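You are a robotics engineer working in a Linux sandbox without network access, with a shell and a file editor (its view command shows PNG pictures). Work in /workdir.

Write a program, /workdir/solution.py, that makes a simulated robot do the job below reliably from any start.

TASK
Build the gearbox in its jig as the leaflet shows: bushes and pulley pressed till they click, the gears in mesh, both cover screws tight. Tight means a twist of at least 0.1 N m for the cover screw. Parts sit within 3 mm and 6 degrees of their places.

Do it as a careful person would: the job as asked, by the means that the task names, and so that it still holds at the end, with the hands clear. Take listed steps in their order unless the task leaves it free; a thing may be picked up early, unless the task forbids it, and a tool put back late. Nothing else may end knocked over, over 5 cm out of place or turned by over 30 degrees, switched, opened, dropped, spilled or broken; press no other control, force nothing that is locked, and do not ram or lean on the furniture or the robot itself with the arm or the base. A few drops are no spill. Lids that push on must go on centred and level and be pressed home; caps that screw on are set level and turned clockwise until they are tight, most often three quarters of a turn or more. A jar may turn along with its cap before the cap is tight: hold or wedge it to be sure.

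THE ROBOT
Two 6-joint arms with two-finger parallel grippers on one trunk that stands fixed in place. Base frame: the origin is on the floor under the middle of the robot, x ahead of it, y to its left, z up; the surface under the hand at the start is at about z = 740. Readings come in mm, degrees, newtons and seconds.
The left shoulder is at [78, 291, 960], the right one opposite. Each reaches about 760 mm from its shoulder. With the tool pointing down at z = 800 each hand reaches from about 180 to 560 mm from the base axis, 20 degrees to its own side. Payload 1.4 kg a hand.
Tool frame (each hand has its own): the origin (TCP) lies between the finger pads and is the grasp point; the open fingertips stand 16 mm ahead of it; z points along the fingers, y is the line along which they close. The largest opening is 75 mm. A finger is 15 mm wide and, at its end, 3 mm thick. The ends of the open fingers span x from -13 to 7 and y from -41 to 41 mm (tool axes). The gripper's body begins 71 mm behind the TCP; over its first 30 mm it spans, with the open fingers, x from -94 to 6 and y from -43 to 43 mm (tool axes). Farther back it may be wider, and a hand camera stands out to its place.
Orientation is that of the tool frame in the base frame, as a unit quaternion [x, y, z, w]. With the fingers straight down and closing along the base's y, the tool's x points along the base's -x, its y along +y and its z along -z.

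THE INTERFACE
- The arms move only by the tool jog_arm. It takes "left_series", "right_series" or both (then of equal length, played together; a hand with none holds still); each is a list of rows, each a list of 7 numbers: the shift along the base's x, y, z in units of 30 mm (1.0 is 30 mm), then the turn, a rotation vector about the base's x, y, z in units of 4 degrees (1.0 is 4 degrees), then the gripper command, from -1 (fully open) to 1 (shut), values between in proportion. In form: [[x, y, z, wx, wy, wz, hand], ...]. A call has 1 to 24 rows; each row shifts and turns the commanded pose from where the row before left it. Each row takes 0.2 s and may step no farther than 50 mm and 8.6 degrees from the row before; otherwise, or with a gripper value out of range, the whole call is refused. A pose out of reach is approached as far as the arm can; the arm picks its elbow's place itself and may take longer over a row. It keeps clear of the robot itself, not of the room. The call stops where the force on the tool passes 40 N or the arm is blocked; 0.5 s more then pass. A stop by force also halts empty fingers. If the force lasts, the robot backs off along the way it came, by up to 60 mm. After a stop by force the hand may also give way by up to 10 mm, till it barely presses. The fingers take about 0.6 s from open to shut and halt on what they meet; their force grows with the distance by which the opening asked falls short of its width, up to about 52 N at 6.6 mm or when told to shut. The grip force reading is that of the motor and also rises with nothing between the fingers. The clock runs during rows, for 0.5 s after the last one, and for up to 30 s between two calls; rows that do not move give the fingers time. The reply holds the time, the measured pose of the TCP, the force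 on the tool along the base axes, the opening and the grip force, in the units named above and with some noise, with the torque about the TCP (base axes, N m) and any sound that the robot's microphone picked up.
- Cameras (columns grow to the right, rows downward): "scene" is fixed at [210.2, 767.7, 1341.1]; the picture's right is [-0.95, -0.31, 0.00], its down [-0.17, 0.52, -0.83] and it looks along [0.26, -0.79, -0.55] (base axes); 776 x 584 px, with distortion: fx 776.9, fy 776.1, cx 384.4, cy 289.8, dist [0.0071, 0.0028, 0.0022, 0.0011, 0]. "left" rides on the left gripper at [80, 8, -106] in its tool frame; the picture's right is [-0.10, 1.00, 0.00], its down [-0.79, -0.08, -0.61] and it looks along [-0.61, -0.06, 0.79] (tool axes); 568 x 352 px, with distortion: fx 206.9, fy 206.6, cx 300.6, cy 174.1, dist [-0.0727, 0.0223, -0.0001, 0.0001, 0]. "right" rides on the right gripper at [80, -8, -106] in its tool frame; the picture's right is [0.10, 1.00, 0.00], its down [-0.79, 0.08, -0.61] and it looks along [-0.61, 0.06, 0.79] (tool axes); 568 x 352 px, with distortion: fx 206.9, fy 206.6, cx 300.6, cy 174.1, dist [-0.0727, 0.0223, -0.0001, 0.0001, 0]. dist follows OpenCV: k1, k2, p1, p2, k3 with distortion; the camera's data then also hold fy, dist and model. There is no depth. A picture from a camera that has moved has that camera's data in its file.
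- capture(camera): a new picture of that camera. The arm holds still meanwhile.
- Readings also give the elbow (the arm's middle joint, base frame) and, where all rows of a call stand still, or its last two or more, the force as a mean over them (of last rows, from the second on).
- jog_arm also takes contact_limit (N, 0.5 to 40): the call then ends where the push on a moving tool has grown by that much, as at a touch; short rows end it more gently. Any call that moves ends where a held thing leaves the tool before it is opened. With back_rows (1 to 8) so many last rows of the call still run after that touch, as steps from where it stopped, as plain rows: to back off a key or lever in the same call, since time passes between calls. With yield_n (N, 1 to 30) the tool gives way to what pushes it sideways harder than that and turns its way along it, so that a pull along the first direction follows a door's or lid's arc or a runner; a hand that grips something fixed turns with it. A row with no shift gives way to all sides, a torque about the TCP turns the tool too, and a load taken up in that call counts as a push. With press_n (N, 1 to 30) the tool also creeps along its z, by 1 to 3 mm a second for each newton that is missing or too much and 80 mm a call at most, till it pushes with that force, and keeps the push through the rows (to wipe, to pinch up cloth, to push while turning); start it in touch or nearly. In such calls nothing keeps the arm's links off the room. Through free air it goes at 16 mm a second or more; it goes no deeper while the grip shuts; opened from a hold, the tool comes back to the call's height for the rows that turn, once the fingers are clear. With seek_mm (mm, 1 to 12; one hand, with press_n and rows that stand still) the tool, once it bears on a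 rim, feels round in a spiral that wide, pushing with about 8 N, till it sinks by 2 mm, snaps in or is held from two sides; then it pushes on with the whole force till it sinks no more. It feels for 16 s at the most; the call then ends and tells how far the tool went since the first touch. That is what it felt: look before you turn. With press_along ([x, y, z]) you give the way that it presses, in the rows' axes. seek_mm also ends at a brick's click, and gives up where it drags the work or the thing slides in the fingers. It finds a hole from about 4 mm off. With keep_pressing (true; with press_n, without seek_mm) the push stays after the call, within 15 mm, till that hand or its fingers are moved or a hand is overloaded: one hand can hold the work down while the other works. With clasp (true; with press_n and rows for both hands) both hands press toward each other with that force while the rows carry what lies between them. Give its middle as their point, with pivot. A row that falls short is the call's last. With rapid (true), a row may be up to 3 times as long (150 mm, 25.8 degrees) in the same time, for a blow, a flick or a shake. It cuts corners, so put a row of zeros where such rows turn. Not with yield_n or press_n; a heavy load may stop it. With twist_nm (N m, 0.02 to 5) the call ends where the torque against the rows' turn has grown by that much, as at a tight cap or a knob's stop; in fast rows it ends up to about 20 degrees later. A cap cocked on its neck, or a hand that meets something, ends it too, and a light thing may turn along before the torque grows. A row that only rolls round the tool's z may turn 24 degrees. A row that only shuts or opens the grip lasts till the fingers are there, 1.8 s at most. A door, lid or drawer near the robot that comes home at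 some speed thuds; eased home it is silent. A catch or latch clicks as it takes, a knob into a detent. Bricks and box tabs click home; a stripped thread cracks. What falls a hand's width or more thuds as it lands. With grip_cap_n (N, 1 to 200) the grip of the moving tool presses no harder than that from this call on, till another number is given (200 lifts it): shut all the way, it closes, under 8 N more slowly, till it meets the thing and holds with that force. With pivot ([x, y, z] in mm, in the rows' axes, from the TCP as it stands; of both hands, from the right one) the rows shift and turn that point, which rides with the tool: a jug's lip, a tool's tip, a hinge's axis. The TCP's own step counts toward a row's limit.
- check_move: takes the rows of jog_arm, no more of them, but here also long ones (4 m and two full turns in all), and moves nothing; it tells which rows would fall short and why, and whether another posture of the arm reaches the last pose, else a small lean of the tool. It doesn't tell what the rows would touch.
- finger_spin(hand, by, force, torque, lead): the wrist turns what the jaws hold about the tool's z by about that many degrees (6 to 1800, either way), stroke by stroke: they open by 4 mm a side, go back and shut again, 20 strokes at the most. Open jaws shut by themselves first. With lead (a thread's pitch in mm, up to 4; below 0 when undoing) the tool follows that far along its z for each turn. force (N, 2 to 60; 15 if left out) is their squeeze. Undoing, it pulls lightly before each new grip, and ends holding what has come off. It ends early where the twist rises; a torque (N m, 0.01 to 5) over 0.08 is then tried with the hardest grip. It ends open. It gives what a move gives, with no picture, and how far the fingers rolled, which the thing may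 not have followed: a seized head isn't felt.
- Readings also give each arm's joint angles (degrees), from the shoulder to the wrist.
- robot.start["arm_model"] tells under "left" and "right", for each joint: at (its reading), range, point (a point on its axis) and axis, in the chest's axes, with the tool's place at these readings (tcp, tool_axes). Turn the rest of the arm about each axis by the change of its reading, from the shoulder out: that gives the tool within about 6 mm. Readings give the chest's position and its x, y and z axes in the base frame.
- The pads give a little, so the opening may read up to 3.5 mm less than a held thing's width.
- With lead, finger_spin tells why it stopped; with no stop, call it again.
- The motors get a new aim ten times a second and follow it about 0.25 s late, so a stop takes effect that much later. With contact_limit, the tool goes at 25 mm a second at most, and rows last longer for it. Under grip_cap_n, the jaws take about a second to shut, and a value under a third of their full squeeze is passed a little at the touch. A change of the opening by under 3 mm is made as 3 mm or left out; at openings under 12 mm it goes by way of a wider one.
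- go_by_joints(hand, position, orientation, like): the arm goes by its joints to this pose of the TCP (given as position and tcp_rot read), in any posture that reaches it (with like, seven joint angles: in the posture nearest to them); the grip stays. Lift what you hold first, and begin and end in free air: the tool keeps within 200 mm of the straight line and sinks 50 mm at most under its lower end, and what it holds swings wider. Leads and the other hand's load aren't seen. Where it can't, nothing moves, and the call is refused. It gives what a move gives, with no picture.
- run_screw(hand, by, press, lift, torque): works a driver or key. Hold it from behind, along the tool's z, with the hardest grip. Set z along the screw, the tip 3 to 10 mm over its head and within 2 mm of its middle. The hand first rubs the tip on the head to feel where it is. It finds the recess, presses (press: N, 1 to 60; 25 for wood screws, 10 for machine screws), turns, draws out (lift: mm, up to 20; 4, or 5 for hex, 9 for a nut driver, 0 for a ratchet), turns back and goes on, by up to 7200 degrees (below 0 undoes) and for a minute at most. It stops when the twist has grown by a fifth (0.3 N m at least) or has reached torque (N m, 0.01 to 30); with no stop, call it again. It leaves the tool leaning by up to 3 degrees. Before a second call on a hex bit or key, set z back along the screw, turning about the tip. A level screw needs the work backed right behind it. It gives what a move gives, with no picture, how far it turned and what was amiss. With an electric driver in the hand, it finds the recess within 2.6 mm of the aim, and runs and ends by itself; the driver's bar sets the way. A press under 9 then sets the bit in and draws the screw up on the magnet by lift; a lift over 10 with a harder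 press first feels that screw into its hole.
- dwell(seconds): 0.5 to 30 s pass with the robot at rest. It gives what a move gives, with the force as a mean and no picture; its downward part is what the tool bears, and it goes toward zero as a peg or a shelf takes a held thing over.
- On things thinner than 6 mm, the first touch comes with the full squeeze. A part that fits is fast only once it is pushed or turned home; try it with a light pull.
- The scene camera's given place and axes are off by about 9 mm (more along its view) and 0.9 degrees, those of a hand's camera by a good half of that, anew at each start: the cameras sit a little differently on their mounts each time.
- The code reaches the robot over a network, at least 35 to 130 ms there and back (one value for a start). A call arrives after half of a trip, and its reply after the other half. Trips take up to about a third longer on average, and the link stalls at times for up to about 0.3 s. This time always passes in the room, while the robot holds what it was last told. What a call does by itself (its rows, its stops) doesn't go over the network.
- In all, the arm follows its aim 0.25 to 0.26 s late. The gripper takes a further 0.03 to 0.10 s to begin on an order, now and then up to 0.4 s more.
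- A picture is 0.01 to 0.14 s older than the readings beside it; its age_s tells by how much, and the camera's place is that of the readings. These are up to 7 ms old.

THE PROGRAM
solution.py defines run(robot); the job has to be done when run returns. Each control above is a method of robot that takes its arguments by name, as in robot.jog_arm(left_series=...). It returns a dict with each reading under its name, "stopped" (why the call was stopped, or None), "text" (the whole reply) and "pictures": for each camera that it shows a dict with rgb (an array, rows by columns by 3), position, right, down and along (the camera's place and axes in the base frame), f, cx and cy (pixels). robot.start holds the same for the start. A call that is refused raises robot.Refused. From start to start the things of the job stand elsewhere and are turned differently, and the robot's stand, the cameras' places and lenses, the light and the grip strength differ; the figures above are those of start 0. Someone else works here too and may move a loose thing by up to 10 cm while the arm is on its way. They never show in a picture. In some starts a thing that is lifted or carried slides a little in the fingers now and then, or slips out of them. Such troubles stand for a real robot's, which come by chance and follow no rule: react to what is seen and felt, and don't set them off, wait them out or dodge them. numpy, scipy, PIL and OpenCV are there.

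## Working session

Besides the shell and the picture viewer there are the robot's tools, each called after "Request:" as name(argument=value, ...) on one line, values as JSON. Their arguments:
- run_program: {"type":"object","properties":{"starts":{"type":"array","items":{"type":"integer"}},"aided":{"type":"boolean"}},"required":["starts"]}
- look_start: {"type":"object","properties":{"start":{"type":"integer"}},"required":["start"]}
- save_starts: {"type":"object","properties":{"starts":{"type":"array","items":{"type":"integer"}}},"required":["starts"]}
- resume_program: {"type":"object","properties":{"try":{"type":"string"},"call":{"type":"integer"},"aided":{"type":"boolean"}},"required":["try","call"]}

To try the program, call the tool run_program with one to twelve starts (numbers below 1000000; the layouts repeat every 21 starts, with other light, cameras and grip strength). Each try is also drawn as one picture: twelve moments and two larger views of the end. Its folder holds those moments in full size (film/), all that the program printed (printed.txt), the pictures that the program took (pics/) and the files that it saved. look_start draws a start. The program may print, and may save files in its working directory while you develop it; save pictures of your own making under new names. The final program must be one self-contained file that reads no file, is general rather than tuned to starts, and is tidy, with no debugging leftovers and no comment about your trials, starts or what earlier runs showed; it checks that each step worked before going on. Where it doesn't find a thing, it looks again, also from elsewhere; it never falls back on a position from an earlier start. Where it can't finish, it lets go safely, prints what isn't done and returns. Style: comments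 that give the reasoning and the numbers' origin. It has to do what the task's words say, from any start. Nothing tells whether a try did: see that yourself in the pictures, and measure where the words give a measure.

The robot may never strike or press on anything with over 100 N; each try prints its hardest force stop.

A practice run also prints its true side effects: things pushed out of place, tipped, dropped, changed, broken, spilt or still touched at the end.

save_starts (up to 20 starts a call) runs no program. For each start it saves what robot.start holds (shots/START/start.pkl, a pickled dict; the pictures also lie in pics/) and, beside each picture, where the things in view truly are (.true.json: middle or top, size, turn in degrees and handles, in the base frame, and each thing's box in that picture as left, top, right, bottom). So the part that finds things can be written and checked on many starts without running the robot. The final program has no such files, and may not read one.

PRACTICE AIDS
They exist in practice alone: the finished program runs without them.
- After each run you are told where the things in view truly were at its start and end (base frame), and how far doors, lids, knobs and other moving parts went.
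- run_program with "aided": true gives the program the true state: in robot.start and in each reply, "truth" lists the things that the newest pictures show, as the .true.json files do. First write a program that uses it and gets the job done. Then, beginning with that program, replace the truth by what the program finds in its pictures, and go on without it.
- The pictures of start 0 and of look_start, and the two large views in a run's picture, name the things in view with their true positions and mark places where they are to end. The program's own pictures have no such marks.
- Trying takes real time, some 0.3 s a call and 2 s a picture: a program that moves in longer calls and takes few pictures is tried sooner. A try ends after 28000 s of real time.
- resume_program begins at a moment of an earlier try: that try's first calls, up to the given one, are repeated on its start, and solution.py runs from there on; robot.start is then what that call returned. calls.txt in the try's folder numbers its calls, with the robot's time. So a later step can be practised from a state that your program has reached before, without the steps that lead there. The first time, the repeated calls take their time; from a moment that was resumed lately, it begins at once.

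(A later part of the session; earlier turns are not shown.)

```bash
cd /workdir; cat src/l_job.py; cat src/k_hands.py
```

```text
from k_hands import *
# ---------------------------------------------------------------- the job

class Step:
    """One part of the leaflet: its place (y from the jig's middle, foot above the bench) and how far above that it
    first meets its hole or shaft. A gear meets the teeth of its mate `mesh` mm above its place. Where the fingers
    can't follow a part right down, it is let go `drop` mm above its place."""

    def __init__(self, name, y, foot, mouth, mesh=0, teeth=0, drop=0):
        self.name, self.y, self.foot, self.mouth, self.mesh, self.teeth, self.drop = name, y, foot, mouth, mesh, teeth, drop
        self.rise = max(20, mouth - drop + (16 if name in RACK else 8))
        self.pressed = name in ("bush", "pulley")

    def goal(self, jig, height=0.0):
        return upright(*(jig + (0, self.y, self.foot + height)), 90)


# The leaflet's order, with the kit's measures.
LEAFLET = [Step("case", 0, 10, 7), Step("bush", 31.5, 12, 6), Step("bush", 0, 12, 6), Step("bush", -31.5, 12, 6),
           Step("stepped shaft", 31.5, 12, 14), Step("short shaft", 0, 12, 14), Step("black shaft", -31.5, 12, 14),
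           Step("cream gear", 0, 26, 32), Step("pinion", 31.5, 26, 46, mesh=8, teeth=12), Step("spacer", -31.5, 26, 52, drop=8),
           Step("blue gear", -31.5, 35, 43, mesh=17, teeth=30), Step("cover", 0, 36, 23),
           Step("screw", 65, 29, 30, drop=17), Step("screw", -65, 29, 30, drop=17), Step("pulley", 31.5, 60, 12)]
COVER_TOP = TABLE + 59
THREAD = 6.2            # mm that a screw's head stands proud before it is turned; the pitch is 1 mm
TIGHT_TWIST = 0.1       # N m, from the task


class Job(Hands):
    """Builds the gearbox."""

    def __init__(self, robot):
        super().__init__(robot)
        self.built = {}                     # the part that each finished step has put in

    def loose(self, name):
        return [part for part in self.parts if part.name == name and part not in self.built.values()]

    def fetch_early(self, step):
        """Bring forward the parts for a step that the growing gearbox would keep from the hands."""
        earlier = LEAFLET[:LEAFLET.index(step)]
        then = [thing for thing in self.things if thing.name not in {other.name for other in earlier} - {step.name}]
        then += [Part(other.name, other.goal(self.jig)) for other in earlier]
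        for part in self.loose(step.name):
            later = Planner(self, part, then)
            if not later.can_take():
                pick, place = Planner(self, part).to_rest(step.goal(self.jig, step.drop), step.rise, later=later)
                self.tell("early", part.name, part.at, pick is not None)
                if pick:
                    self.carry(part, pick, place)
                    self.set_down(place)
                    part.attempts.clear()

    def mesh(self, arm, goal, step):
        """Lower a gear between the teeth of its mate, turning it where tooth meets tooth. Bearing on the mate
        may drag that along, so every other turn is made lifted. Gives the goal turned to suit."""
        self.lower(arm, goal, step.mesh + 2, 25)
        for number in range(14):
            # Steps of 0.38 of a tooth never come back to the same place.
            aim = goal @ upright(0, 0, 0, wrap(0.38 * number, 1) * 360 / step.teeth)
            if arm.calibration.joints_for(aim @ inverse(arm.held_at))[1] < 0.5:
                continue
            if number % 2 == 0 < number:
                self.lower(arm, arm.held.T, 3)
                self.lower(arm, aim, step.mesh + 2)
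            height = self.lower(arm, aim, step.mesh - 6)
            self.tell("mesh", number, round(height, 1), arm.force)
            if height < step.mesh - 3:
                return aim
        raise Failed(f"the {step.name} would not mesh")

    def slide_home(self, step, place):
        """Take the held part from above its place down to where it is let go."""
        arm = place.arm
        goal = self.thread(arm, place.part_T, step.mouth - step.drop, 1.2 if step.name == "screw" else 4)
        if step.teeth:
            goal = self.mesh(arm, goal, step)
        if step.drop or step.pressed:
            self.tell("down", round(self.lower(arm, goal, 0, 20), 1), arm.force)
            return
        # A close fit binds now and then; a small twist frees it.
        for twist, depth in ((0, 3), (1, 3), (-1, 3), (2, 5), (-2, 5), (0, 7)):
            height = self.lower(arm, goal @ upright(0, 0, 0, twist), -depth, 12 if twist else 20)
            self.tell("down", twist, round(height, 1), arm.force)
            if height < 2:
                return
        raise Failed(f"the {step.name} sticks {height:.0f} mm above its place")

    def measure(self, part, view, expected):
        """How much of a part's outline a view shows near the pose `expected`, and how much higher it stands."""
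        part.T = expected
        share = fit_thing(part, [(view, self.scene(view))], spread_of(shift=(0.4, 0.4, 3), turns=(1, 1, 0.3), lever=part.at - part.centre))
        self.tell("measure", part.name, round(share, 2), step_between(expected, part.T), self.truth(part))
        height, part.T = part.at[2] - expected[2, 3], expected
        return share, height

    def confirm(self, arm, part, expected, highest):
        """See that a part sits at the pose `expected`, if need be from elsewhere too. It may have stuck up to `highest` mm above."""
        stuck, outward = (MATCH + 0.1, None), heading(expected[:3, 3] - BASES[arm.side])
        for aside in (None, 0, 50, -50):
            view = self.look(arm) if aside is None else self.peer(apply(expected, part.middle), 130, 45, outward + aside)
            if view:
                share, height = self.measure(part, view, expected)
                if share > MATCH and abs(height) < 2:
                    return
                for higher in np.arange(3, highest, 3) if aside is not None else ():
                    share, height = self.measure(part, view, shifted(expected, higher * UP))
                    stuck = max(stuck, (share, higher + height), key=lambda pair: pair[0])
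        part.T = shifted(expected, (stuck[1] or 0) * UP)
        if stuck[1] is None:
            raise Lost(part, "is not in its place")
        raise Failed(f"the {part.name} stands {stuck[1]:.0f} mm too high")

    def insert(self, step):
        """Put a part for this step in its place and see that it is there. Gives the part."""
        part = min(self.loose(step.name), key=lambda part: norm(part.at - step.goal(self.jig)[:3, 3]) + 150 * len(part.attempts))
        place = self.bring(part, step.goal(self.jig, step.drop), step.rise)
        arm, part.lift = place.arm, step.rise + step.drop
        seat = shifted(place.part_T, (THREAD * (step.name == "screw") - step.drop) * UP)
        arm.heard.clear()
        try:
            self.slide_home(step, place)
        except Lost:
            # Lost right over its place, it may well have fallen into it.
            arm.line(shifted(place.T, place.rise * UP), 30, learn=0.3)
            self.confirm(arm, part, seat, step.mouth)
        except Failed:
            self.lower(arm, place.part_T, place.rise, 20)
            raise
        else:
            self.let_go(arm, seat, 12 if step.pressed else place.rise)
            if not step.pressed:
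                self.confirm(arm, part, seat, step.mouth)
        if step.pressed:
            # The pulley is pressed to both sides of its shaft.
            self.press_home(arm, part, 0 if step.name == "bush" else 12)
            self.tell("pressed", self.measure(part, self.look(arm), seat))
        return part

    def strokes(self, screw):
        """The arm and the pitch with which a screw's head can be turned farthest in one stroke, and the yaws of that."""
        head, best = np.r_[screw.at[:2], COVER_TOP + 3], (np.inf,)
        for arm, pitch in itertools.product(self.arms.values(), range(15, 56, 5)):
            yaws = heading(head - BASES[arm.side]) + np.arange(90, -91, -7.5)
            poses, space = np.array([tool_over(head, yaw, pitch) for yaw in yaws]), Space(arm, 18, self.obstacles(screw))
            costs = [cost if cost < np.inf and space.room(T) > 2 else np.inf for cost, T in zip(strain(arm, poses, 20), poses)]
            for first, count in itertools.product(range(len(yaws)), range(5, 24, 2)):
                if first + count <= len(yaws):
                    cost = max(costs[first:first + count]) + 48 / (count - 1) + ((pitch - 25) / 15) ** 2
                    best = min(best, (cost, arm, pitch, yaws[first:first + count]), key=lambda plan: plan[0])
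        if best[0] == np.inf:
            raise Failed("no hand can turn the screw")
        self.tell("strokes", best[0], best[1].side, best[2], best[3][[0, -1]])
        return best[1:]

    def stroke(self, arm, poses, screw, bear):
        """Take a screw's head at the first of the tool's poses and turn it through the others; with `bear`, feel
        for the cover first. Gives the turns made and the twist at the end, or None if the head was missed."""
        arm.settle(shifted(poses[0], 2 * UP), 1, 1.5, 3)
        arm.line(poses[0], 8)
        if bear:
            arm.push(1.5, rows=2)
        miss, made = step_between(poses[0], arm.T), None
        if norm(miss[:2]) < 2.6 and miss[2] < 1.6:
            arm.jog([], 0, rest=4)
            start = arm.T
            if 8.4 < arm.opening < 11:
                arm.follow([arm.calibration.joints_for(T)[0] for T in poses[1:]])
                if arm.opening > 8.2:
                    made = -step_between(start, arm.T)[5] / 360, arm.torque[2] + np.cross(arm.at - screw.at, arm.force)[2] / 1000
        self.tell("stroke", miss[:3], arm.opening, np.array(made or 0) * 100)
        arm.set_opening(18)
        gone = np.argmin([norm(step_between(arm.T, T)[3:]) for T in poses])
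        back = [shifted(poses[gone], 3.5 * UP)] + [shifted(T, 3.5 * UP) for T in poses[gone:0:-1]] + [shifted(poses[0], 2 * UP)]
        arm.follow([arm.calibration.joints_for(T)[0] for T in back], learn=0.2)
        return made

    def tighten(self, screw, seat):
        """Run a screw down by its head and tighten it.

        No hand can stand upright over the jig, as the driver and the wrist's own roll would need, so the leaning hand
        swings about the screw in strokes. Rubber pads that squeeze the 9.6 mm head with over 50 N slip only at about
        twice the twist asked for, and that is too little to strip the thread. So the strokes go on well past the
        count of turns that seats the screw, till its twist has been felt more than once."""
        arm, pitch, yaws = self.strokes(screw)
        at = lambda height, yaw: tool_over(np.r_[seat[:2, 3], COVER_TOP + height], yaw, pitch)
        self.make_room(arm)
        self.travel(arm, at(20, yaws[0]), 18)
        proud, twists, made = screw.at[2] - seat[2, 3], [], None
        for number in range(int(16 * 360 / (yaws[0] - yaws[-1]))):
            if number % 3 == 0 or proud < 1 or not made:
                share, higher = self.measure(screw, self.look(arm), shifted(seat, max(proud, 0) * UP))
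                if share > MATCH and higher > 2:
                    proud = min(THREAD, max(proud, 0) + higher)
            # The pads take the lower part of the head, and press the screw into its thread at first.
            height = max(proud - 1, 0.3)
            made = self.stroke(arm, [at(height, yaws[0])] + [at(height - (1 if proud > 5 else 0.3), yaw) for yaw in yaws], screw, proud < 2)
            if made:
                proud -= made[0]
                twists.append((proud, made[1]))
                # The joints' friction shows in the reading, as the strokes on the free screw tell.
                friction = np.median([twist for left, twist in twists if left > 1] or [0.03])
                felt = sum(left < 0.8 and twist - friction > TIGHT_TWIST for left, twist in twists)
                if proud < (-1.2 if felt > 1 else -2.6):
                    self.tell("tight", proud, felt, friction * 100)
                    arm.line(at(12, yaws[0]), 30, learn=0.3)
                    return self.confirm(arm, screw, seat, THREAD + 3)
        raise Failed("the screw does not run down")

    def do(self, step):
        """One step of the leaflet. A screw that is in its hole already is only tightened."""
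        started = [part for part in self.loose(step.name) if step.name == "screw" and lean(part.T) < 45
                   and norm(part.at - step.goal(self.jig)[:3, 3]) < THREAD + 2]
        part = started[0] if started else self.insert(step)
        if step.name == "screw":
            self.tighten(part, step.goal(self.jig))
        if step.name == "case":
            self.landmarks.append(part)
        self.built[step] = part

    def leave(self):
        """Put down whatever is held and take the hands away."""
        for arm in self.arms.values():
            try:
                self.free_hands()
                self.park(arm)
            except Failed as trouble:
                print(f"While clearing away: {trouble}.")
                if arm.held:
                    arm.line(shifted(arm.T, (TABLE - arm.held.at[2]) * UP), 20, contact_limit=6)
                    self.let_go(arm, arm.held.T, 40)

    def build(self):
        try:
            self.survey()
            self.tell("found", *(f"\n  {part.name} {self.truth(part)}" for part in self.parts))
            for step in LEAFLET:
                if step.name not in RACK:
                    self.persist(self.fetch_early, step)
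            for step in LEAFLET:
                self.persist(self.do, step)
            print("The gearbox is built.")
        except (Failed, self.robot.Refused) as trouble:
            print(f"Gave up: {trouble}. Not done:", ", ".join(step.name for step in LEAFLET if step not in self.built))
        if self.fixtures:
            self.leave()


def run(robot):
    Job(robot).build()
from j_plan import *
# ---------------------------------------------------------------- taking, holding and putting down

# Where to try a part that misses its hole, in mm outward along the camera's view and across it. The chamfers
# catch it from a millimetre off. The camera judges distance worst, and a part that bears down slides outward.
SEARCH = np.array([(-0.4, 0), (-1.6, 0), (0.8, 0), (-2.8, 0), (-0.6, 1.2), (-0.6, -1.2), (2.1, 0), (-4, 0), (-2.2, 1.2),
                   (-2.2, -1.2), (1, 1.3), (1, -1.3), (3.5, 0), (-5.3, 0), (-0.6, 2.4), (-0.6, -2.4)])


class Hands(Survey):
    """Takes parts and brings them to where they are wanted."""

    def locate(self, part, view, known, doubt=0.0):
        """Refine where a part lies, from a new view; with a `doubt` in mm, search that far first. A view at
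        a flat angle says little about the distance, which then stays near that of the pose `known`."""
        sighting, before = [(view, self.scene(view))], part.T
        if len(Edges(view, [part], sighting[0][1], 1.5)) < 0.35 * len(Edges(view, [part], [self.fixtures["bench"], part], 1.5)):
            self.tell("hidden", part.name)
            return
        share, seen = self.fit_outline(part, sighting, doubt, known, 0.5 if view.matched else 0.9), part.T
        self.tell("locate", part.name, round(share, 2), step_between(before, part.T), view.matched)
        if part.name == "screw" and doubt and lean(seen) > 45:
            # From afar its head is easily taken for its tip.
            part.T = lying(*apply(seen, (0, 0, 33.3))[:2], heading(seen[:, 2]) + 180)
            if self.fit_outline(part, sighting, doubt) > max(share + 0.05, MATCH):
                raise Failed("the screw lies the other way round")
        part.T = seen if share > MATCH else before
        if share <= MATCH:
            raise Lost(part, "is no longer where it was")

    def take(self, part, stop):
        arm = stop.arm
        self.make_room(arm)
        part.T = stop.part_T
        target = lambda height=0.0: shifted(part.T @ stop.grip.T, height * UP)
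        # The camera looks 34 degrees flatter than the fingers point: under 20 degrees, a look from above comes first.
        sight = unit(stop.T[:3, :3] @ ((0, 0, 12) - arm.calibration.mount[:3, 3]))
        if part.name not in RACK and (stop.hidden or sight[2] > -0.33):
            view = self.peer(part.centre, 150, 70, arm=arm)
            if view:
                self.locate(part, view, part.T, 6)
        known = part.T
        self.travel(arm, target(stop.rise), stop.opening)
        for height in (7, 0):
            view = self.look(arm)
            if part.name not in RACK:
                self.locate(part, view, known, 6 if height else 0)
            arm.line(target(height), 40 if height else 12, learn=0.5)
        arm.settle(target(), 1.2, 0.8)
        self.tell("at grasp", step_between(arm.T, target()))
        arm.jog([], 0, rest=7)
        self.tell("opening", arm.opening, stop.grip.width)
        if not -3.5 < arm.opening - stop.grip.width < 1.5:
            raise Lost(part, "is not between the fingers")
        stood, nominal = part.T, inverse(stop.grip.T)
        arm.held, arm.held_at = part, nominal
        self.look(arm)
        # The pads centre the part and square it to them; in their plane it stays as it stood.
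        arm.carry(part, nudged(nominal, step_between(nominal, inverse(arm.T) @ stood) * [1, 0, 1, 0, 1, 0]))
        arm.line(shifted(arm.T, stop.rise * UP), 30, learn=0.5)
        self.check_hold(arm)

    def check_hold(self, arm):
        """See how the held part sits in the fingers; it may have slid down between the pads."""
        part, arm.held_at = arm.held, arm.taken_at
        if arm.opening < 4:
            raise arm.loss()
        view = self.look(arm)
        sighting = [(view, self.scene(view))]
        fit = lambda: fit_thing(part, sighting, spread_of(arm.T, (0.6, 0.3, 0.6), (0.3, 0.7, 0.3), part.at - apply(arm.T, (0, 0, 10))))
        share = fit()
        arm.held_at = inverse(arm.T) @ part.T
        self.tell("in hand", part.name, round(share, 2), step_between(arm.taken_at, arm.held_at), arm.opening, self.truth(part))
        if share < 0.5:
            part.T = arm.T @ arm.taken_at
            seek_thing(part, sighting, np.outer(np.arange(0, 9, 0.6), -UP), range(-16, 17, 2), arm.T[:3, 1])
            other = fit()
            self.tell("slid?", round(other, 2), step_between(arm.taken_at, inverse(arm.T) @ part.T))
            if other > max(0.6, share + 0.25):
                arm.carry(part, inverse(arm.T) @ part.T)
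        arm.place(arm.T)

    def hold_over(self, place):
        self.travel(place.arm, shifted(place.part_T @ inverse(place.arm.held_at), place.rise * UP))
        self.check_hold(place.arm)

    def carry(self, part, pick, place):
        """Take a part at one stop and hold it above the other."""
        self.tell("=====", part.name, self.describe(pick), "->", self.describe(place))
        part.attempts.append((pick.arm, pick.T))
        self.take(part, pick)
        self.hold_over(place)

    def hover(self, arm, goal, height, within=0.5):
        """Hold the part `height` above the pose `goal`, by sight."""
        self.lower(arm, goal, height, 30, learn=0.5)
        self.check_hold(arm)
        arm.settle(shifted(goal @ inverse(arm.held_at), height * UP), within)
        self.tell("hover", step_between(arm.held.T, shifted(goal, height * UP)))

    def lower(self, arm, goal, height, speed=12, **options):
        """Send the held part straight to `height` above `goal`; gives the height that it got to."""
        arm.line(shifted(goal @ inverse(arm.held_at), height * UP), speed, **options)
        return arm.held.at[2] - goal[2, 3]

    def thread(self, arm, goal, mouth, force):
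        """Start the held part into its hole, or onto its shaft, which it meets `mouth` mm above `goal`.

        The arm is too soft to slide a part about, so it sets it down, bears on it to let the chamfers
        guide it, and lifts it to try again a little aside. Gives the goal as it was found."""
        across = unit(arm.T[:3, 1] * (1, 1, 0))
        outward = np.cross(across, UP)
        outward *= np.sign(outward @ (arm.at - BASES[arm.side]))
        for number, aside in enumerate(SEARCH @ [outward, across]):
            aim = shifted(goal, aside)
            if number % 4 == 0:
                self.hover(arm, aim, mouth + 3)
            else:
                self.lower(arm, aim, mouth + 3, learn=0.2)
                arm.settle(shifted(aim @ inverse(arm.held_at), (mouth + 2.5) * UP), 0.6, 1.2, 2)
            height = self.lower(arm, aim, mouth - 4.5, 10)
            self.tell("try", number, aside[:2], arm.held.at - goal[:3, 3])
            for _ in range(2):
                if height > mouth - 3.2:
                    arm.push(force / 2, arm.held_at[:3, 3], 2)
                    height = arm.held.at[2] - goal[2, 3]
                    self.tell("  pushed", arm.held.at - goal[:3, 3], arm.force)
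            if height < mouth - 3.2:
                return shifted(goal, (arm.held.at - goal[:3, 3]) * [0.5, 0.5, 0])
            self.lower(arm, aim, mouth + 3, 20)
        raise Failed(f"the {arm.held.name} would not go in")

    def let_go(self, arm, at, rise):
        """Open a little, leaving the part at the pose `at`, and go straight up."""
        arm.held.T = at
        arm.carry(None)
        arm.jog([], arm.opening + 8, rest=5)
        arm.line(shifted(arm.T, rise * UP), 30, learn=0.3)

    def set_down(self, place):
        """Leave the held part on the bench, or a shaft in the rack."""
        arm, part = place.arm, place.arm.held
        if part.name in RACK:
            self.thread(arm, place.part_T, 13.7, 4)
        else:
            self.hover(arm, place.part_T, 4, 1.0)
        self.lower(arm, place.part_T, -1.5)
        self.let_go(arm, place.part_T, place.rise)

    def put_aside(self, arm):
        """Free a hand of the part that it holds."""
        part, grip = arm.held, Grip(inverse(arm.held_at), arm.opening, 0)
        planner, part.lift = Planner(self, part), Part(part.name, part.T).lift
        for rest in [pose(self.jig + RACK[part.name])] if part.name in RACK else planner.rests():
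            place = cheapest(planner.stops(arm, grip, rest, 15 + 15 * (part.name in RACK)))
            if place and place.room > 5:
                self.tell("===== aside", part.name, self.describe(place))
                self.hold_over(place)
                return self.set_down(place)
        raise Failed(f"there is no place to put the {part.name} down")

    def free_hands(self):
        """After a mishap: put down what is held, and let go of anything that was being grasped."""
        for arm in self.arms.values():
            if arm.held:
                self.put_aside(arm)
            elif arm.grip == 1 and arm.opening > 2:
                arm.set_opening(arm.opening + 8)
            if arm.at[2] < TABLE + 130:
                self.look(arm)
                self.back_out(arm)

    def bring(self, part, goal, rise):
        """Carry a part to `rise` mm above `goal`, by way of a rest if need be. Gives the stop there."""
        for _ in range(4):
            pick, place, final = Planner(self, part).first_leg(goal, rise)
            self.carry(part, pick, place)
            if final:
                return place
            self.set_down(place)
            part.attempts.pop()
        raise Failed(f"the {part.name} gets no nearer to its place")

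    def press_home(self, arm, part, opening):
        """Press on a part's top with the fingertips till the snap is heard. The kit's push fits take up to 25 N
        and begin to hold a millimetre above their seats."""
        R = arm.T[:3, :3]
        corner = min(((4, 0, 13), (-3.8, 0, 13)), key=lambda corner: R[2] @ corner)
        on_top = pose(part.at + (part.high[2] + 1 + 3) * UP - R @ corner, R)
        for forces in ((24, 32), (30, 36), (36, 36)):
            arm.line(shifted(on_top, 7 * UP), 30, learn=0.3)
            if "snap" in arm.heard:
                break
            arm.set_opening(opening)
            self.look(arm)
            arm.settle(shifted(on_top, 4 * UP), 0.8, 1.5)
            arm.line(shifted(on_top, -3 * UP), 12)
            self.tell("on top", step_between(on_top, arm.T), arm.force)
            for force in forces:
                if "snap" not in arm.heard:
                    arm.push(force, corner, 5, and_back=True)
                    self.tell("press", force, step_between(on_top, arm.T), arm.force, arm.heard)
        arm.line(shifted(on_top, 14 * UP), 30, learn=0.3)
        if "snap" not in arm.heard:
            raise Failed(f"the {part.name} did not click")

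    def find_again(self, part):
        """Look for a part that is not where it was: near there first, then over the whole bench."""
        self.parts.remove(part)
        near, wanted = np.r_[part.at[:2], TABLE], [part.name]
        self.keep_off = [Thing("part", [box((-130, 130), (-130, 130), (0, 27), UNKNOWN)], pose(near))]
        views = [view for view in (self.peer(near, 240, 70), self.peer(near, 200, 50)) if view]
        # On its way it may have pushed others aside.
        for other in [other for other in self.parts if other.at[2] < TABLE + 3 and norm(other.at - near) < 200]:
            seen, before = [(view, self.things + view.hands) for view in views], other.T
            if sum(len(Edges(view, [other], scene, 1.5)) for view, scene in seen) > 40 and self.fit_outline(other, seen, 4) < 0.3:
                self.tell("  neighbour gone", other.name, self.truth(other))
                self.parts.remove(other)
                wanted.append(other.name)
            other.T = before
        low, high = self.jig[:2] + OUR_SIDE
        wanted = self.find_in(views, wanted, np.maximum(near[:2] - 160, low), np.minimum(near[:2] + 160, high))
        if wanted:
            self.find_parts(wanted)
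        self.keep_off = []
        self.tell("found again", part.name, near, self.truth(self.parts[-1]))

    def persist(self, work, *arguments):
        """Do some work, and try it again after putting right what went wrong."""
        for attempts_left in reversed(range(6)):
            try:
                return work(*arguments)
            except Failed as trouble:
                self.tell("LOST" if isinstance(trouble, Lost) else "FAILED", trouble)
                if not attempts_left:
                    raise
                self.free_hands()
                if isinstance(trouble, Lost):
                    self.find_again(trouble.part)
```

```bash
cd /workdir; cat src/f_world.py; cat src/h_cell.py
```

```text
from c_shapes import *
# ---------------------------------------------------------------- the kit, the bench and the hands

def sheet(x, y0, y1):
    """A leaflet on its stand, with its foot at x. It is 297 mm high and leans back by 27 degrees."""
    return Block([(x + dx, y, z) for y in (y0, y1) for dx, z in ((0, 0), (135, 265), (193, 0))], UNKNOWN)


def fixtures(jig):
    """The bench and what is screwed to it or belongs to the other kit, placed from the jig's middle."""
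    plate = [box((-47.7, 47.7), (-94.8, 94.8), (0, 10), WHITE, 1.4)]
    for a in (-1, 1):
        plate.append(box((-18, 18), (a * 72.3, a * 84.5), (10, 17), BROWN, 0.2))
        for b in (-1, 1):
            plate.append(box((a * 29.8, a * 42), (b * 44, b * 66.1), (10, 17), BROWN, 0.2))
            plate.append(Round(10, 11.7, 3.3, BLACK, at=(a * 40, b * 87)))
    solids = {
        "bench": [box((-238, 500), (-900, 315), (-30, 0), GREEN)],
        "jig": plate,
        "rack": [box((-174.8, -5.2), (-216.8, -183.2), (0, 17.7), BROWN), box((-190, 10), (-210, -190), (0, 4), UNKNOWN)],
        "holder": [box((43.1, 76.9), (-166.9, -133.1), (0, 31.8), BROWN), box((50, 70), (-181, -119), (0, 4), UNKNOWN)],
        "driver": [Round(31, 52, 3, UNKNOWN, at=(60, -150)), Round(48, 112, 13, UNKNOWN, at=(60, -150))],
        "other kit": [box((-175, -45), (-330, -294), (0, 52), UNKNOWN), box((-175, -45), (-398, -362), (0, 46), UNKNOWN),
                      box((-164, -108), (-322, -302), (50, 130), UNKNOWN), box((-75, -53), (-348, -276), (50, 112), UNKNOWN),
                      box((-165, -55), (-390, -370), (40, 106), UNKNOWN), box((-2, 32), (-390, -327), (0, 11), UNKNOWN),
                      box((5, 25), (-368, -348), (0, 85), UNKNOWN), box((-200, 40), (-720, -405), (0, 44), UNKNOWN),
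                      sheet(105, -750, -315)],
        "leaflet": [sheet(95, -300, 270)],          # all the room that it may take, till it has been seen
    }
    return {name: Thing(name, parts, upright(*jig, TABLE)) for name, parts in solids.items()}


def case_solids():
    ends = [box((s * 58, s * 72), (-29.5, 29.5), (0, 26), BLACK, 2.7) for s in (-1, 1)]
    sides = [box((-72, 72), (s * 25.5, s * 29.5), (0, 26), BLACK, 2.7) for s in (-1, 1)]
    return ends + sides + [box((-60, 60), (-26, 26), (0, 8), BLACK)]


SHAPES = {
    "case": case_solids,
    "cover": lambda: [box((-72, 72), (-29.5, 29.5), (0, 23), GLASS, 2.7)],
    "bush": lambda: [Round(0, 5.5, 5.9, BRASS), Round(5.5, 14, 7.05, BRASS, bevel=0.3)],
    "stepped shaft": lambda: [Round(0, 48, 4, STEEL), Round(48, 60, 3, STEEL)],
    "short shaft": lambda: [Round(0, 46, 4, STEEL)],
    "black shaft": lambda: [Round(0, 66, 4, BLACK)],
    "cream gear": lambda: [Round(0, 7.8, 23.55, CREAM), Round(7.8, 26, 10.2, CREAM)],
    "pinion": lambda: [Round(0, 8.3, 10.3, BRASS), Round(8.3, 26, 6.7, BRASS)],
    "spacer": lambda: [Round(0, 9, 7, RED, bevel=0.3)],
    "blue gear": lambda: [Round(0, 7, 23.55, BLUE), Round(7, 17, 8.1, BLUE)],
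    "screw": lambda: [Round(0, 30, 2.4, STEEL), Round(30, 33.3, 4.8, STEEL, bevel=0.8)],
    "pulley": lambda: [Round(0, 2.5, 16, RED), Round(2.5, 7, 15, RED, 12), Round(7, 11.5, 12, RED, 15), Round(11.5, 14, 16, RED)],
}

# Masses in kg from volume and material; the other parts are too light to matter.
MASSES = {"case": 0.14, "cover": 0.11, "pinion": 0.03, "black shaft": 0.025, "stepped shaft": 0.02, "short shaft": 0.02}

# Cross-sections of a finger in the tool frame, measured in pictures from the other hand: z, the x of
# its front and back edges, and how far the inner and the outer face lie from the pad at these edges.
FINGER = ((16, 4.4, -5.3, 0.15, 2.5, 0.15, 1.7), (13.5, 7.2, -8.3, -0.1, 2.3, -0.1, 1.9), (-11, 7.2, -32.5, 0.5, 6.3, 1.3, 3.8),
          (-34, 7.5, -55, 2.5, 14.6, 3.2, 6.2), (-58, 8, -80, 3, 23, 4, 18))


def camera_mount(side):
    """The hand camera's nominal pose in the tool frame, from the robot's description."""
    mirror = 1 if side == "left" else -1
    along = unit(np.array([-0.609, -0.061 * mirror, 0.791]))
    right = unit(np.cross(along, UP))
    return pose((80, 8 * mirror, -106), np.array([right, np.cross(along, right), along]).T)


def finger_solids(opening, material=UNKNOWN):
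    solids = []
    for sign in (-1, 1):
        rings = [[(x, sign * (opening / 2 + y), z) for x, y in zip((front, front, back, back), faces)]
                 for z, front, back, *faces in FINGER]
        solids += [Block(a + b, material) for a, b in zip(rings, rings[1:])]
    return solids


@functools.cache
def hand_solids(side, opening, whole=True):
    mount = camera_mount(side)
    camera = apply(mount, list(itertools.product((-14, 14), (-14, 14), (-28, -0.5))))
    in_view = finger_solids(opening) + [
        box((-94, 8), (-45, 45), (-101, -66), UNKNOWN),
        box((-84, 9), (-opening / 2 - 26, opening / 2 + 26), (-74, -56), UNKNOWN)]
    behind = [Round(-195, -101, 33, UNKNOWN, at=(-44, 0)), Block(camera, UNKNOWN),
              box((-12, 80), (mount[1, 3] - 8, mount[1, 3] + 8), (-150, -118), UNKNOWN)]
    return in_view + behind if whole else in_view


def surface_points(solids, spacing):
    """Points over the solids' faces and on all their corners; spacing(middle of a solid) says how close."""
    points = []
    for solid in solids:
        step, some = spacing(solid.middle), []
        for a, b, c in solid.corners[ConvexHull(solid.corners).simplices]:
            n = int(np.ceil(max(norm(a - b), norm(b - c), norm(a - c)) / step))
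            i, j = np.triu_indices(n + 1)
            some.append(a + np.outer(i, b - a) / n + np.outer(n - j, c - a) / n)
        some = np.vstack([solid.corners, *some])
        first = np.unique(np.rint(some / (0.8 * step)), axis=0, return_index=True)[1]
        points += [some[first], solid.corners[:8 if len(solid.corners) <= 16 else 0]]
    return np.vstack(points)


@functools.cache
def hand_skin(side, opening):
    """Points on a hand, each with the extra room that it needs: none at the fingertips, whose place is known best."""
    points = surface_points(hand_solids(side, opening), lambda middle: 4 if middle[2] > -20 else 8 if middle[2] > -55 else 14)
    return points, np.interp(points[:, 2], (-70, -10), (5, 0))


def gap_to(points, thing, beyond=60.0):
    """For each point, its distance to the thing's nearest solid (a little less near edges),
    or `beyond` where it is farther than that."""
    gap = np.zeros(len(points)) + beyond
    local = apply(inverse(thing.T), points)
    close = np.flatnonzero(np.maximum(thing.low - local, local - thing.high).max(1) < beyond)
    if len(close):
        local = local[close]
        gap[close] = np.min([gap[close]] + [(local @ s.planes[:, :3].T + s.planes[:, 3]).max(1) for s in thing.solids], axis=0)
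    return gap


def lying(x, y, yaw):
    """A screw's pose on the bench, its tip at x, y. It rests on tip and head, so it rises by 5 degrees."""
    return pose((x, y, TABLE + 2.2), turn((0, 0, yaw)) @ turn((0, 85, 0)))


class Part(Thing):
    """A loose part of the kit."""

    def __init__(self, name, T):
        super().__init__(name, SHAPES[name](), T)
        self.skin = surface_points(self.solids, lambda middle: 6 if self.reach > 20 else 4)
        self.oblong = name in ("case", "cover", "screw")
        self.lift = 25 if "shaft" in name else 20           # how far it must rise to be free; the rack is 14 mm deep
        self.attempts = []                                  # the arm and the tool's pose of each grasp that led nowhere

    @property
    def centre(self):
        return apply(self.T, self.middle)
from e_vision import *
from g_arm import *
# ---------------------------------------------------------------- the workplace: looking and travelling

ROOMY = 12.0            # mm: at full speed the arm strays up to 8 mm from its way
TIGHT = 6.0             # mm: it comes to rest within 4 mm of its aim
# Straight ways out of a tight place: up, up aslant, and nearly level.
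ESCAPES = np.vstack([UP] + [unit(circle(np.radians(np.arange(0, 360, 30))) + rise * UP) for rise in (1, 0.2)])


class Space:
    """The room among some things for an arm whose hand has this opening and carries some points (in the tool frame)."""

    def __init__(self, arm, opening, things, carried=np.zeros((0, 3))):
        self.arm, self.things = arm, things
        points, extra = hand_skin(arm.side, round(opening))
        # The forearm counts as seven balls of 48 mm radius.
        self.points, self.extra = np.vstack([points, carried]), np.r_[extra, np.zeros(len(carried)), np.full(7, 48.0)]
        self.middles = np.array([apply(thing.T, thing.middle) for thing in things])

    def room(self, T):
        """The least distance to any of the things with the tool at T, counted up to 30 mm."""
        joints = forward(self.arm.side, joints_for(self.arm.side, T)[0])[1]
        points = np.vstack([apply(T, self.points), np.linspace(joints[2], joints[3], 6), joints[4:5]])
        least = 30.0
        for thing, apart in zip(self.things, cdist(self.middles, points) - self.extra):
            near = apart < thing.reach + least
            if near.any():
                least = min(least, (gap_to(points[near], thing, self.extra[near] + least) - self.extra[near]).min())
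        return least

    def way_out(self, T):
        """The nearest roomy pose that lies straight away from T past no tighter place, or None."""
        here, ways = self.room(T), list(ESCAPES)
        if here > ROOMY:
            return T
        for length in range(8, 150, 8):
            rooms = [self.room(end) if self.arm.calibration.joints_for(end)[1] > 1 else -np.inf
                     for end in (shifted(T, length * way) for way in ways)]
            if max(rooms, default=0) > ROOMY:
                return shifted(T, length * ways[np.argmax(rooms)])
            ways = [way for way, room in zip(ways, rooms) if room > min(here - 0.5, 4)]
        return None

    def route(self, T):
        """Joint angles along a clear way from where the arm is to T, or None. The joints move in step,
        and in the middle of the way the shoulder lifts and the elbow folds as far as is needed."""
        start, goal = self.arm.joints, self.arm.calibration.joints_for(T)[0]
        tool = lambda joints: self.arm.calibration.tool(joints, self.arm.play)
        ends = [max(self.room(tool(joints)), 3) - 1.5 for joints in (start, goal)]
        share = np.linspace(0, 1, 41)
        for lift, fold, steep in ((0, 0, 1), (4, 0, 2), (8, 2, 2), (14, 5, 2), (14, 5, 5), (22, 10, 3), (22, 10, 7),
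                                  (22, 30, 5), (32, 20, 4), (32, 20, 9), (32, 0, 9), (45, 40, 9)):
            arch = np.minimum(1, steep * np.sin(np.pi * share))[:, None] * [0, -lift, fold, 0, 0, 0]
            onward = np.clip(0.5 + (share - 0.5) * (1 + 0.05 * (steep - 1)), 0, 1)
            path = start + onward[:, None] * (goal - start) + arch
            poses = [tool(joints) for joints in path]
            steps = np.array([step_between(a, b) for a, b in zip(poses, poses[1:])])
            gone = np.r_[0, np.cumsum(np.maximum(norm(steps[:, :3]), 4.5 * norm(steps[:, 3:])) + 1e-6)]
            along = lambda mm: np.array([np.interp(mm, gone, column) for column in path.T]).T
            checks = np.arange(8, gone[-1], 12)
            # Near both ends the arm is slow and needs less room.
            needs = np.minimum(ROOMY, np.minimum(ends[0] + checks / 5, ends[1] + (gone[-1] - checks) / 5))
            if all(spare_at(joints) > 0 and self.room(tool(joints)) > need for joints, need in zip(along(checks), needs)):
                return along(eased(gone[-1] / 32) * gone[-1])
        return None


class Cell:
    """Both arms and all that is known to stand on the bench."""

    def __init__(self, robot):
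        self.robot = robot
        self.arms = {side: Arm(robot, side) for side in SIDES}
        self.fixtures, self.parts = {}, []
        self.landmarks = []                 # things whose pose is sure enough to place a camera by
        self.keep_off = []                  # room that may hold things not yet found

    def tell(self, *words):
        pass

    @property
    def things(self):
        return [*self.fixtures.values(), *self.parts]

    @property
    def jig(self):
        return self.fixtures["jig"].at

    def obstacles(self, *but):
        return [thing for thing in self.things + self.keep_off if thing not in but]

    def scene(self, view):
        """All that a hand camera's new view may show, with its own hand where it belongs in the picture."""
        arm = self.arms[view.side]
        tool = view.T @ inverse(arm.calibration.mount)
        if arm.held:
            arm.held.T = tool @ arm.held_at
        view.hands = [Thing("hand", hand_solids(arm.side, arm.opening, False), tool), self.body(self.arms[OTHER[view.side]])]
        return self.things + view.hands

    def picture(self, camera):
        return View(self.robot.capture(camera=camera)["pictures"][camera], camera)

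    def look(self, arm):
        """Take a picture, find the camera's true pose from it and improve the arm's calibration."""
        view = self.picture(arm.side)
        prior, spread = arm.calibration.expect(arm.joints, arm.play)
        view.joints, view.play, view.matched = arm.joints, arm.play, 0
        doubt = np.sqrt(np.diag(spread))
        doubt = doubt[3:].max() + doubt[:3].max() / 4                   # degrees, for things 230 mm away
        # Where the landmarks are not close to where they should be, they are sought more widely.
        for wide in (True,) if doubt > 1.2 else (False, True):
            view.T = prior.copy()
            if not arm.calibration.sightings:
                seen_at = Chart(self.jig[:2] - 220, self.jig[:2] + 220).plate(view)
                view.T = shifted(view.T, np.r_[self.jig[:2] - seen_at, 0])
            elif wide:
                swing_view(view, self.landmarks, self.scene(view), np.clip(2.2 * doubt, 2.8, 9))
            stiffness, pull, matched, expected = fit_view(view, self.landmarks, lambda: self.scene(view), prior,
                                                          spread + 8 * wide * Calibration.SCATTER, 12 if wide else 4)
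            if matched >= max(80 if wide else 25, 0.62 * expected):
                view.matched = matched
                arm.calibration.saw_bench(arm.joints, arm.play, view.T, stiffness, pull)
                break
            view.T = prior
            if expected < 80:
                break
        self.tell("look", arm.side, view.matched, expected, step_between(prior, view.T), wide, matched)
        arm.place(view.T @ inverse(arm.calibration.mount))
        self.scene(view)
        return view

    def sight_fingers(self, arm, view):
        """Find where the camera sits on the hand, from the empty fingers' outline in a view, if that is clear."""
        calibration, kept = arm.calibration, view.T
        fingers = [Thing("fingers", finger_solids(75 if arm.opening > 73 else arm.opening, BLACK), pose())]
        prior, spread = calibration.mount, calibration.covariance[24:, 24:] + calibration.FINGER_SCATTER
        view.T = prior.copy()
        if not calibration.finger_sightings:
            swing_view(view, fingers, fingers, 7)
        stiffness, pull, matched, expected = fit_view(view, fingers, lambda: fingers, prior, spread, 7, nearest=-26)
        if matched > 0.6 * expected:
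            calibration.saw_fingers(view.T, stiffness, pull)
        view.T = kept
        self.tell("fingers", matched, expected)
        return matched > 0.6 * expected

    def body(self, arm):
        """An arm's hand and forearm as a thing to keep clear of."""
        T, points, _ = forward(arm.side, arm.joints)
        links = apply(inverse(T), np.vstack([np.linspace(points[2], points[3], 4), points[4:5]]))
        return Thing("arm", hand_solids(arm.side, arm.opening) + [box(*[(c - 45, c + 45) for c in p], UNKNOWN) for p in links], arm.T)

    def space(self, arm, opening=None):
        """The room for an arm as things stand, with what it holds."""
        things = self.obstacles(arm.held) + [self.body(self.arms[OTHER[arm.side]])]
        if arm.held:
            return Space(arm, arm.opening, things, apply(arm.held_at, arm.held.skin))
        return Space(arm, arm.opening if opening is None else opening, things)

    def back_out(self, arm, opening=None):
        """Go slowly and straight to where there is room, also for the hand with a new opening."""
        for space in (self.space(arm), self.space(arm, opening)):
            end = space.way_out(arm.T)
            if end is not None and end is not arm.T:
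                self.tell("back out", step_between(arm.T, end))
                arm.line(end, 30, learn=0.3)

    def hurry(self, arm, path, opening=None):
        if path is None:
            raise Failed(f"there is no clear way for the {arm.side} arm")
        reply = arm.follow(path, learn=0.15, opening=opening)
        if reply["stopped"]:
            raise Failed(f"the {arm.side} arm was stopped on its way: {reply['stopped']}")

    def travel(self, arm, T, opening=None):
        """Go to T: fast where there is room, and slowly out of and into a tight place."""
        space, entry = self.space(arm, opening), T
        roomy = min(self.space(arm).room(arm.T), space.room(arm.T), space.room(T)) > TIGHT
        path = space.route(T) if roomy else None
        if path is None:
            self.back_out(arm, opening)
            entry = space.way_out(T)
            if entry is not None:
                path = space.route(entry)
                if path is None and self.park(arm):
                    path = space.route(entry)
        self.hurry(arm, path, opening)
        if entry is not T:
            self.tell("entry", step_between(T, entry))
            self.look(arm)
            arm.settle(entry, 2, 2, 1)
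            arm.line(T, 25, learn=0.3)

    def viewpoints(self, arm, target, distance, elevation, bearing=None):
        """Tool poses from which the camera sees `target` clear of the fingers, best first: from about
        this distance, this many degrees above the level and, if given, looking in this direction."""
        mount, radial = arm.calibration.mount, heading(target - BASES[arm.side])
        axes = np.array([tool_axes(radial + yaw, pitch) for yaw in range(-120, 121, 20) for pitch in range(-42, 51, 7)])
        poses, costs = [], []
        for (u, v), far in itertools.product(((0, -0.3), (0, -0.5), (-0.45, -0.35), (0.45, -0.35)), (1, 1.25, 1.6)):
            rays = axes @ mount[:3, :3] @ unit(np.array([u, v, 1]))
            T = np.tile(np.eye(4), (len(axes), 1, 1))
            T[:, :3, :3], T[:, :3, 3] = axes, target - far * distance * rays - axes @ mount[:3, 3]
            joints, spare = joints_for(arm.side, inverse(arm.calibration.base) @ T)
            cost = (np.abs(np.degrees(np.arcsin(-rays[:, 2])) - elevation) / 12 + 4 * (far - 1) + abs(u) + abs(v)
                    + np.abs(joints - arm.joints).max(1) / 70)
            if bearing is not None:
                cost += np.abs(wrap(heading(rays.T) - bearing)) / 20
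            poses.append(T)
            costs.append(np.where((spare > 6) & (T[:, 2, 3] > TABLE + 35), cost, np.inf))
        poses, costs = np.vstack(poses), np.concatenate(costs)
        space = self.space(arm, 75)
        for number in np.argsort(costs)[:min(250, np.isfinite(costs).sum())]:
            T = poses[number]
            eye = apply(T, mount[:3, 3])
            blocked = cast(eye, unit(target - eye)[None], self.things)[0][0] < norm(target - eye) - 30
            if not blocked and space.room(T) > 16 and space.route(T) is not None:
                yield T

    def peer(self, target, distance=150, elevation=60, bearing=None, arm=None):
        """Go and look at a point, with this arm or else the nearer one. None if there is no view of it."""
        nearer = sorted(self.arms.values(), key=lambda arm: norm(target - BASES[arm.side]))
        for arm in [arm] if arm else nearer:
            self.make_room(arm)
            self.back_out(arm, 75)
            for T in self.viewpoints(arm, target, distance, elevation, bearing):
                self.travel(arm, T, None if arm.held else 75)
                return self.look(arm)
        return None

    def park(self, arm):
        """Out to the arm's own side, above everything on the bench. Tells whether it had to go."""
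        joints = np.array([15.0 if arm.side == "left" else -15.0, 0, 95, 72, 0, 0])
        if np.abs(arm.joints - joints).max() < 8:
            return False
        self.back_out(arm)
        self.hurry(arm, self.space(arm).route(arm.calibration.tool(joints, arm.play)))
        return True

    def make_room(self, arm):
        self.park(self.arms[OTHER[arm.side]])
```

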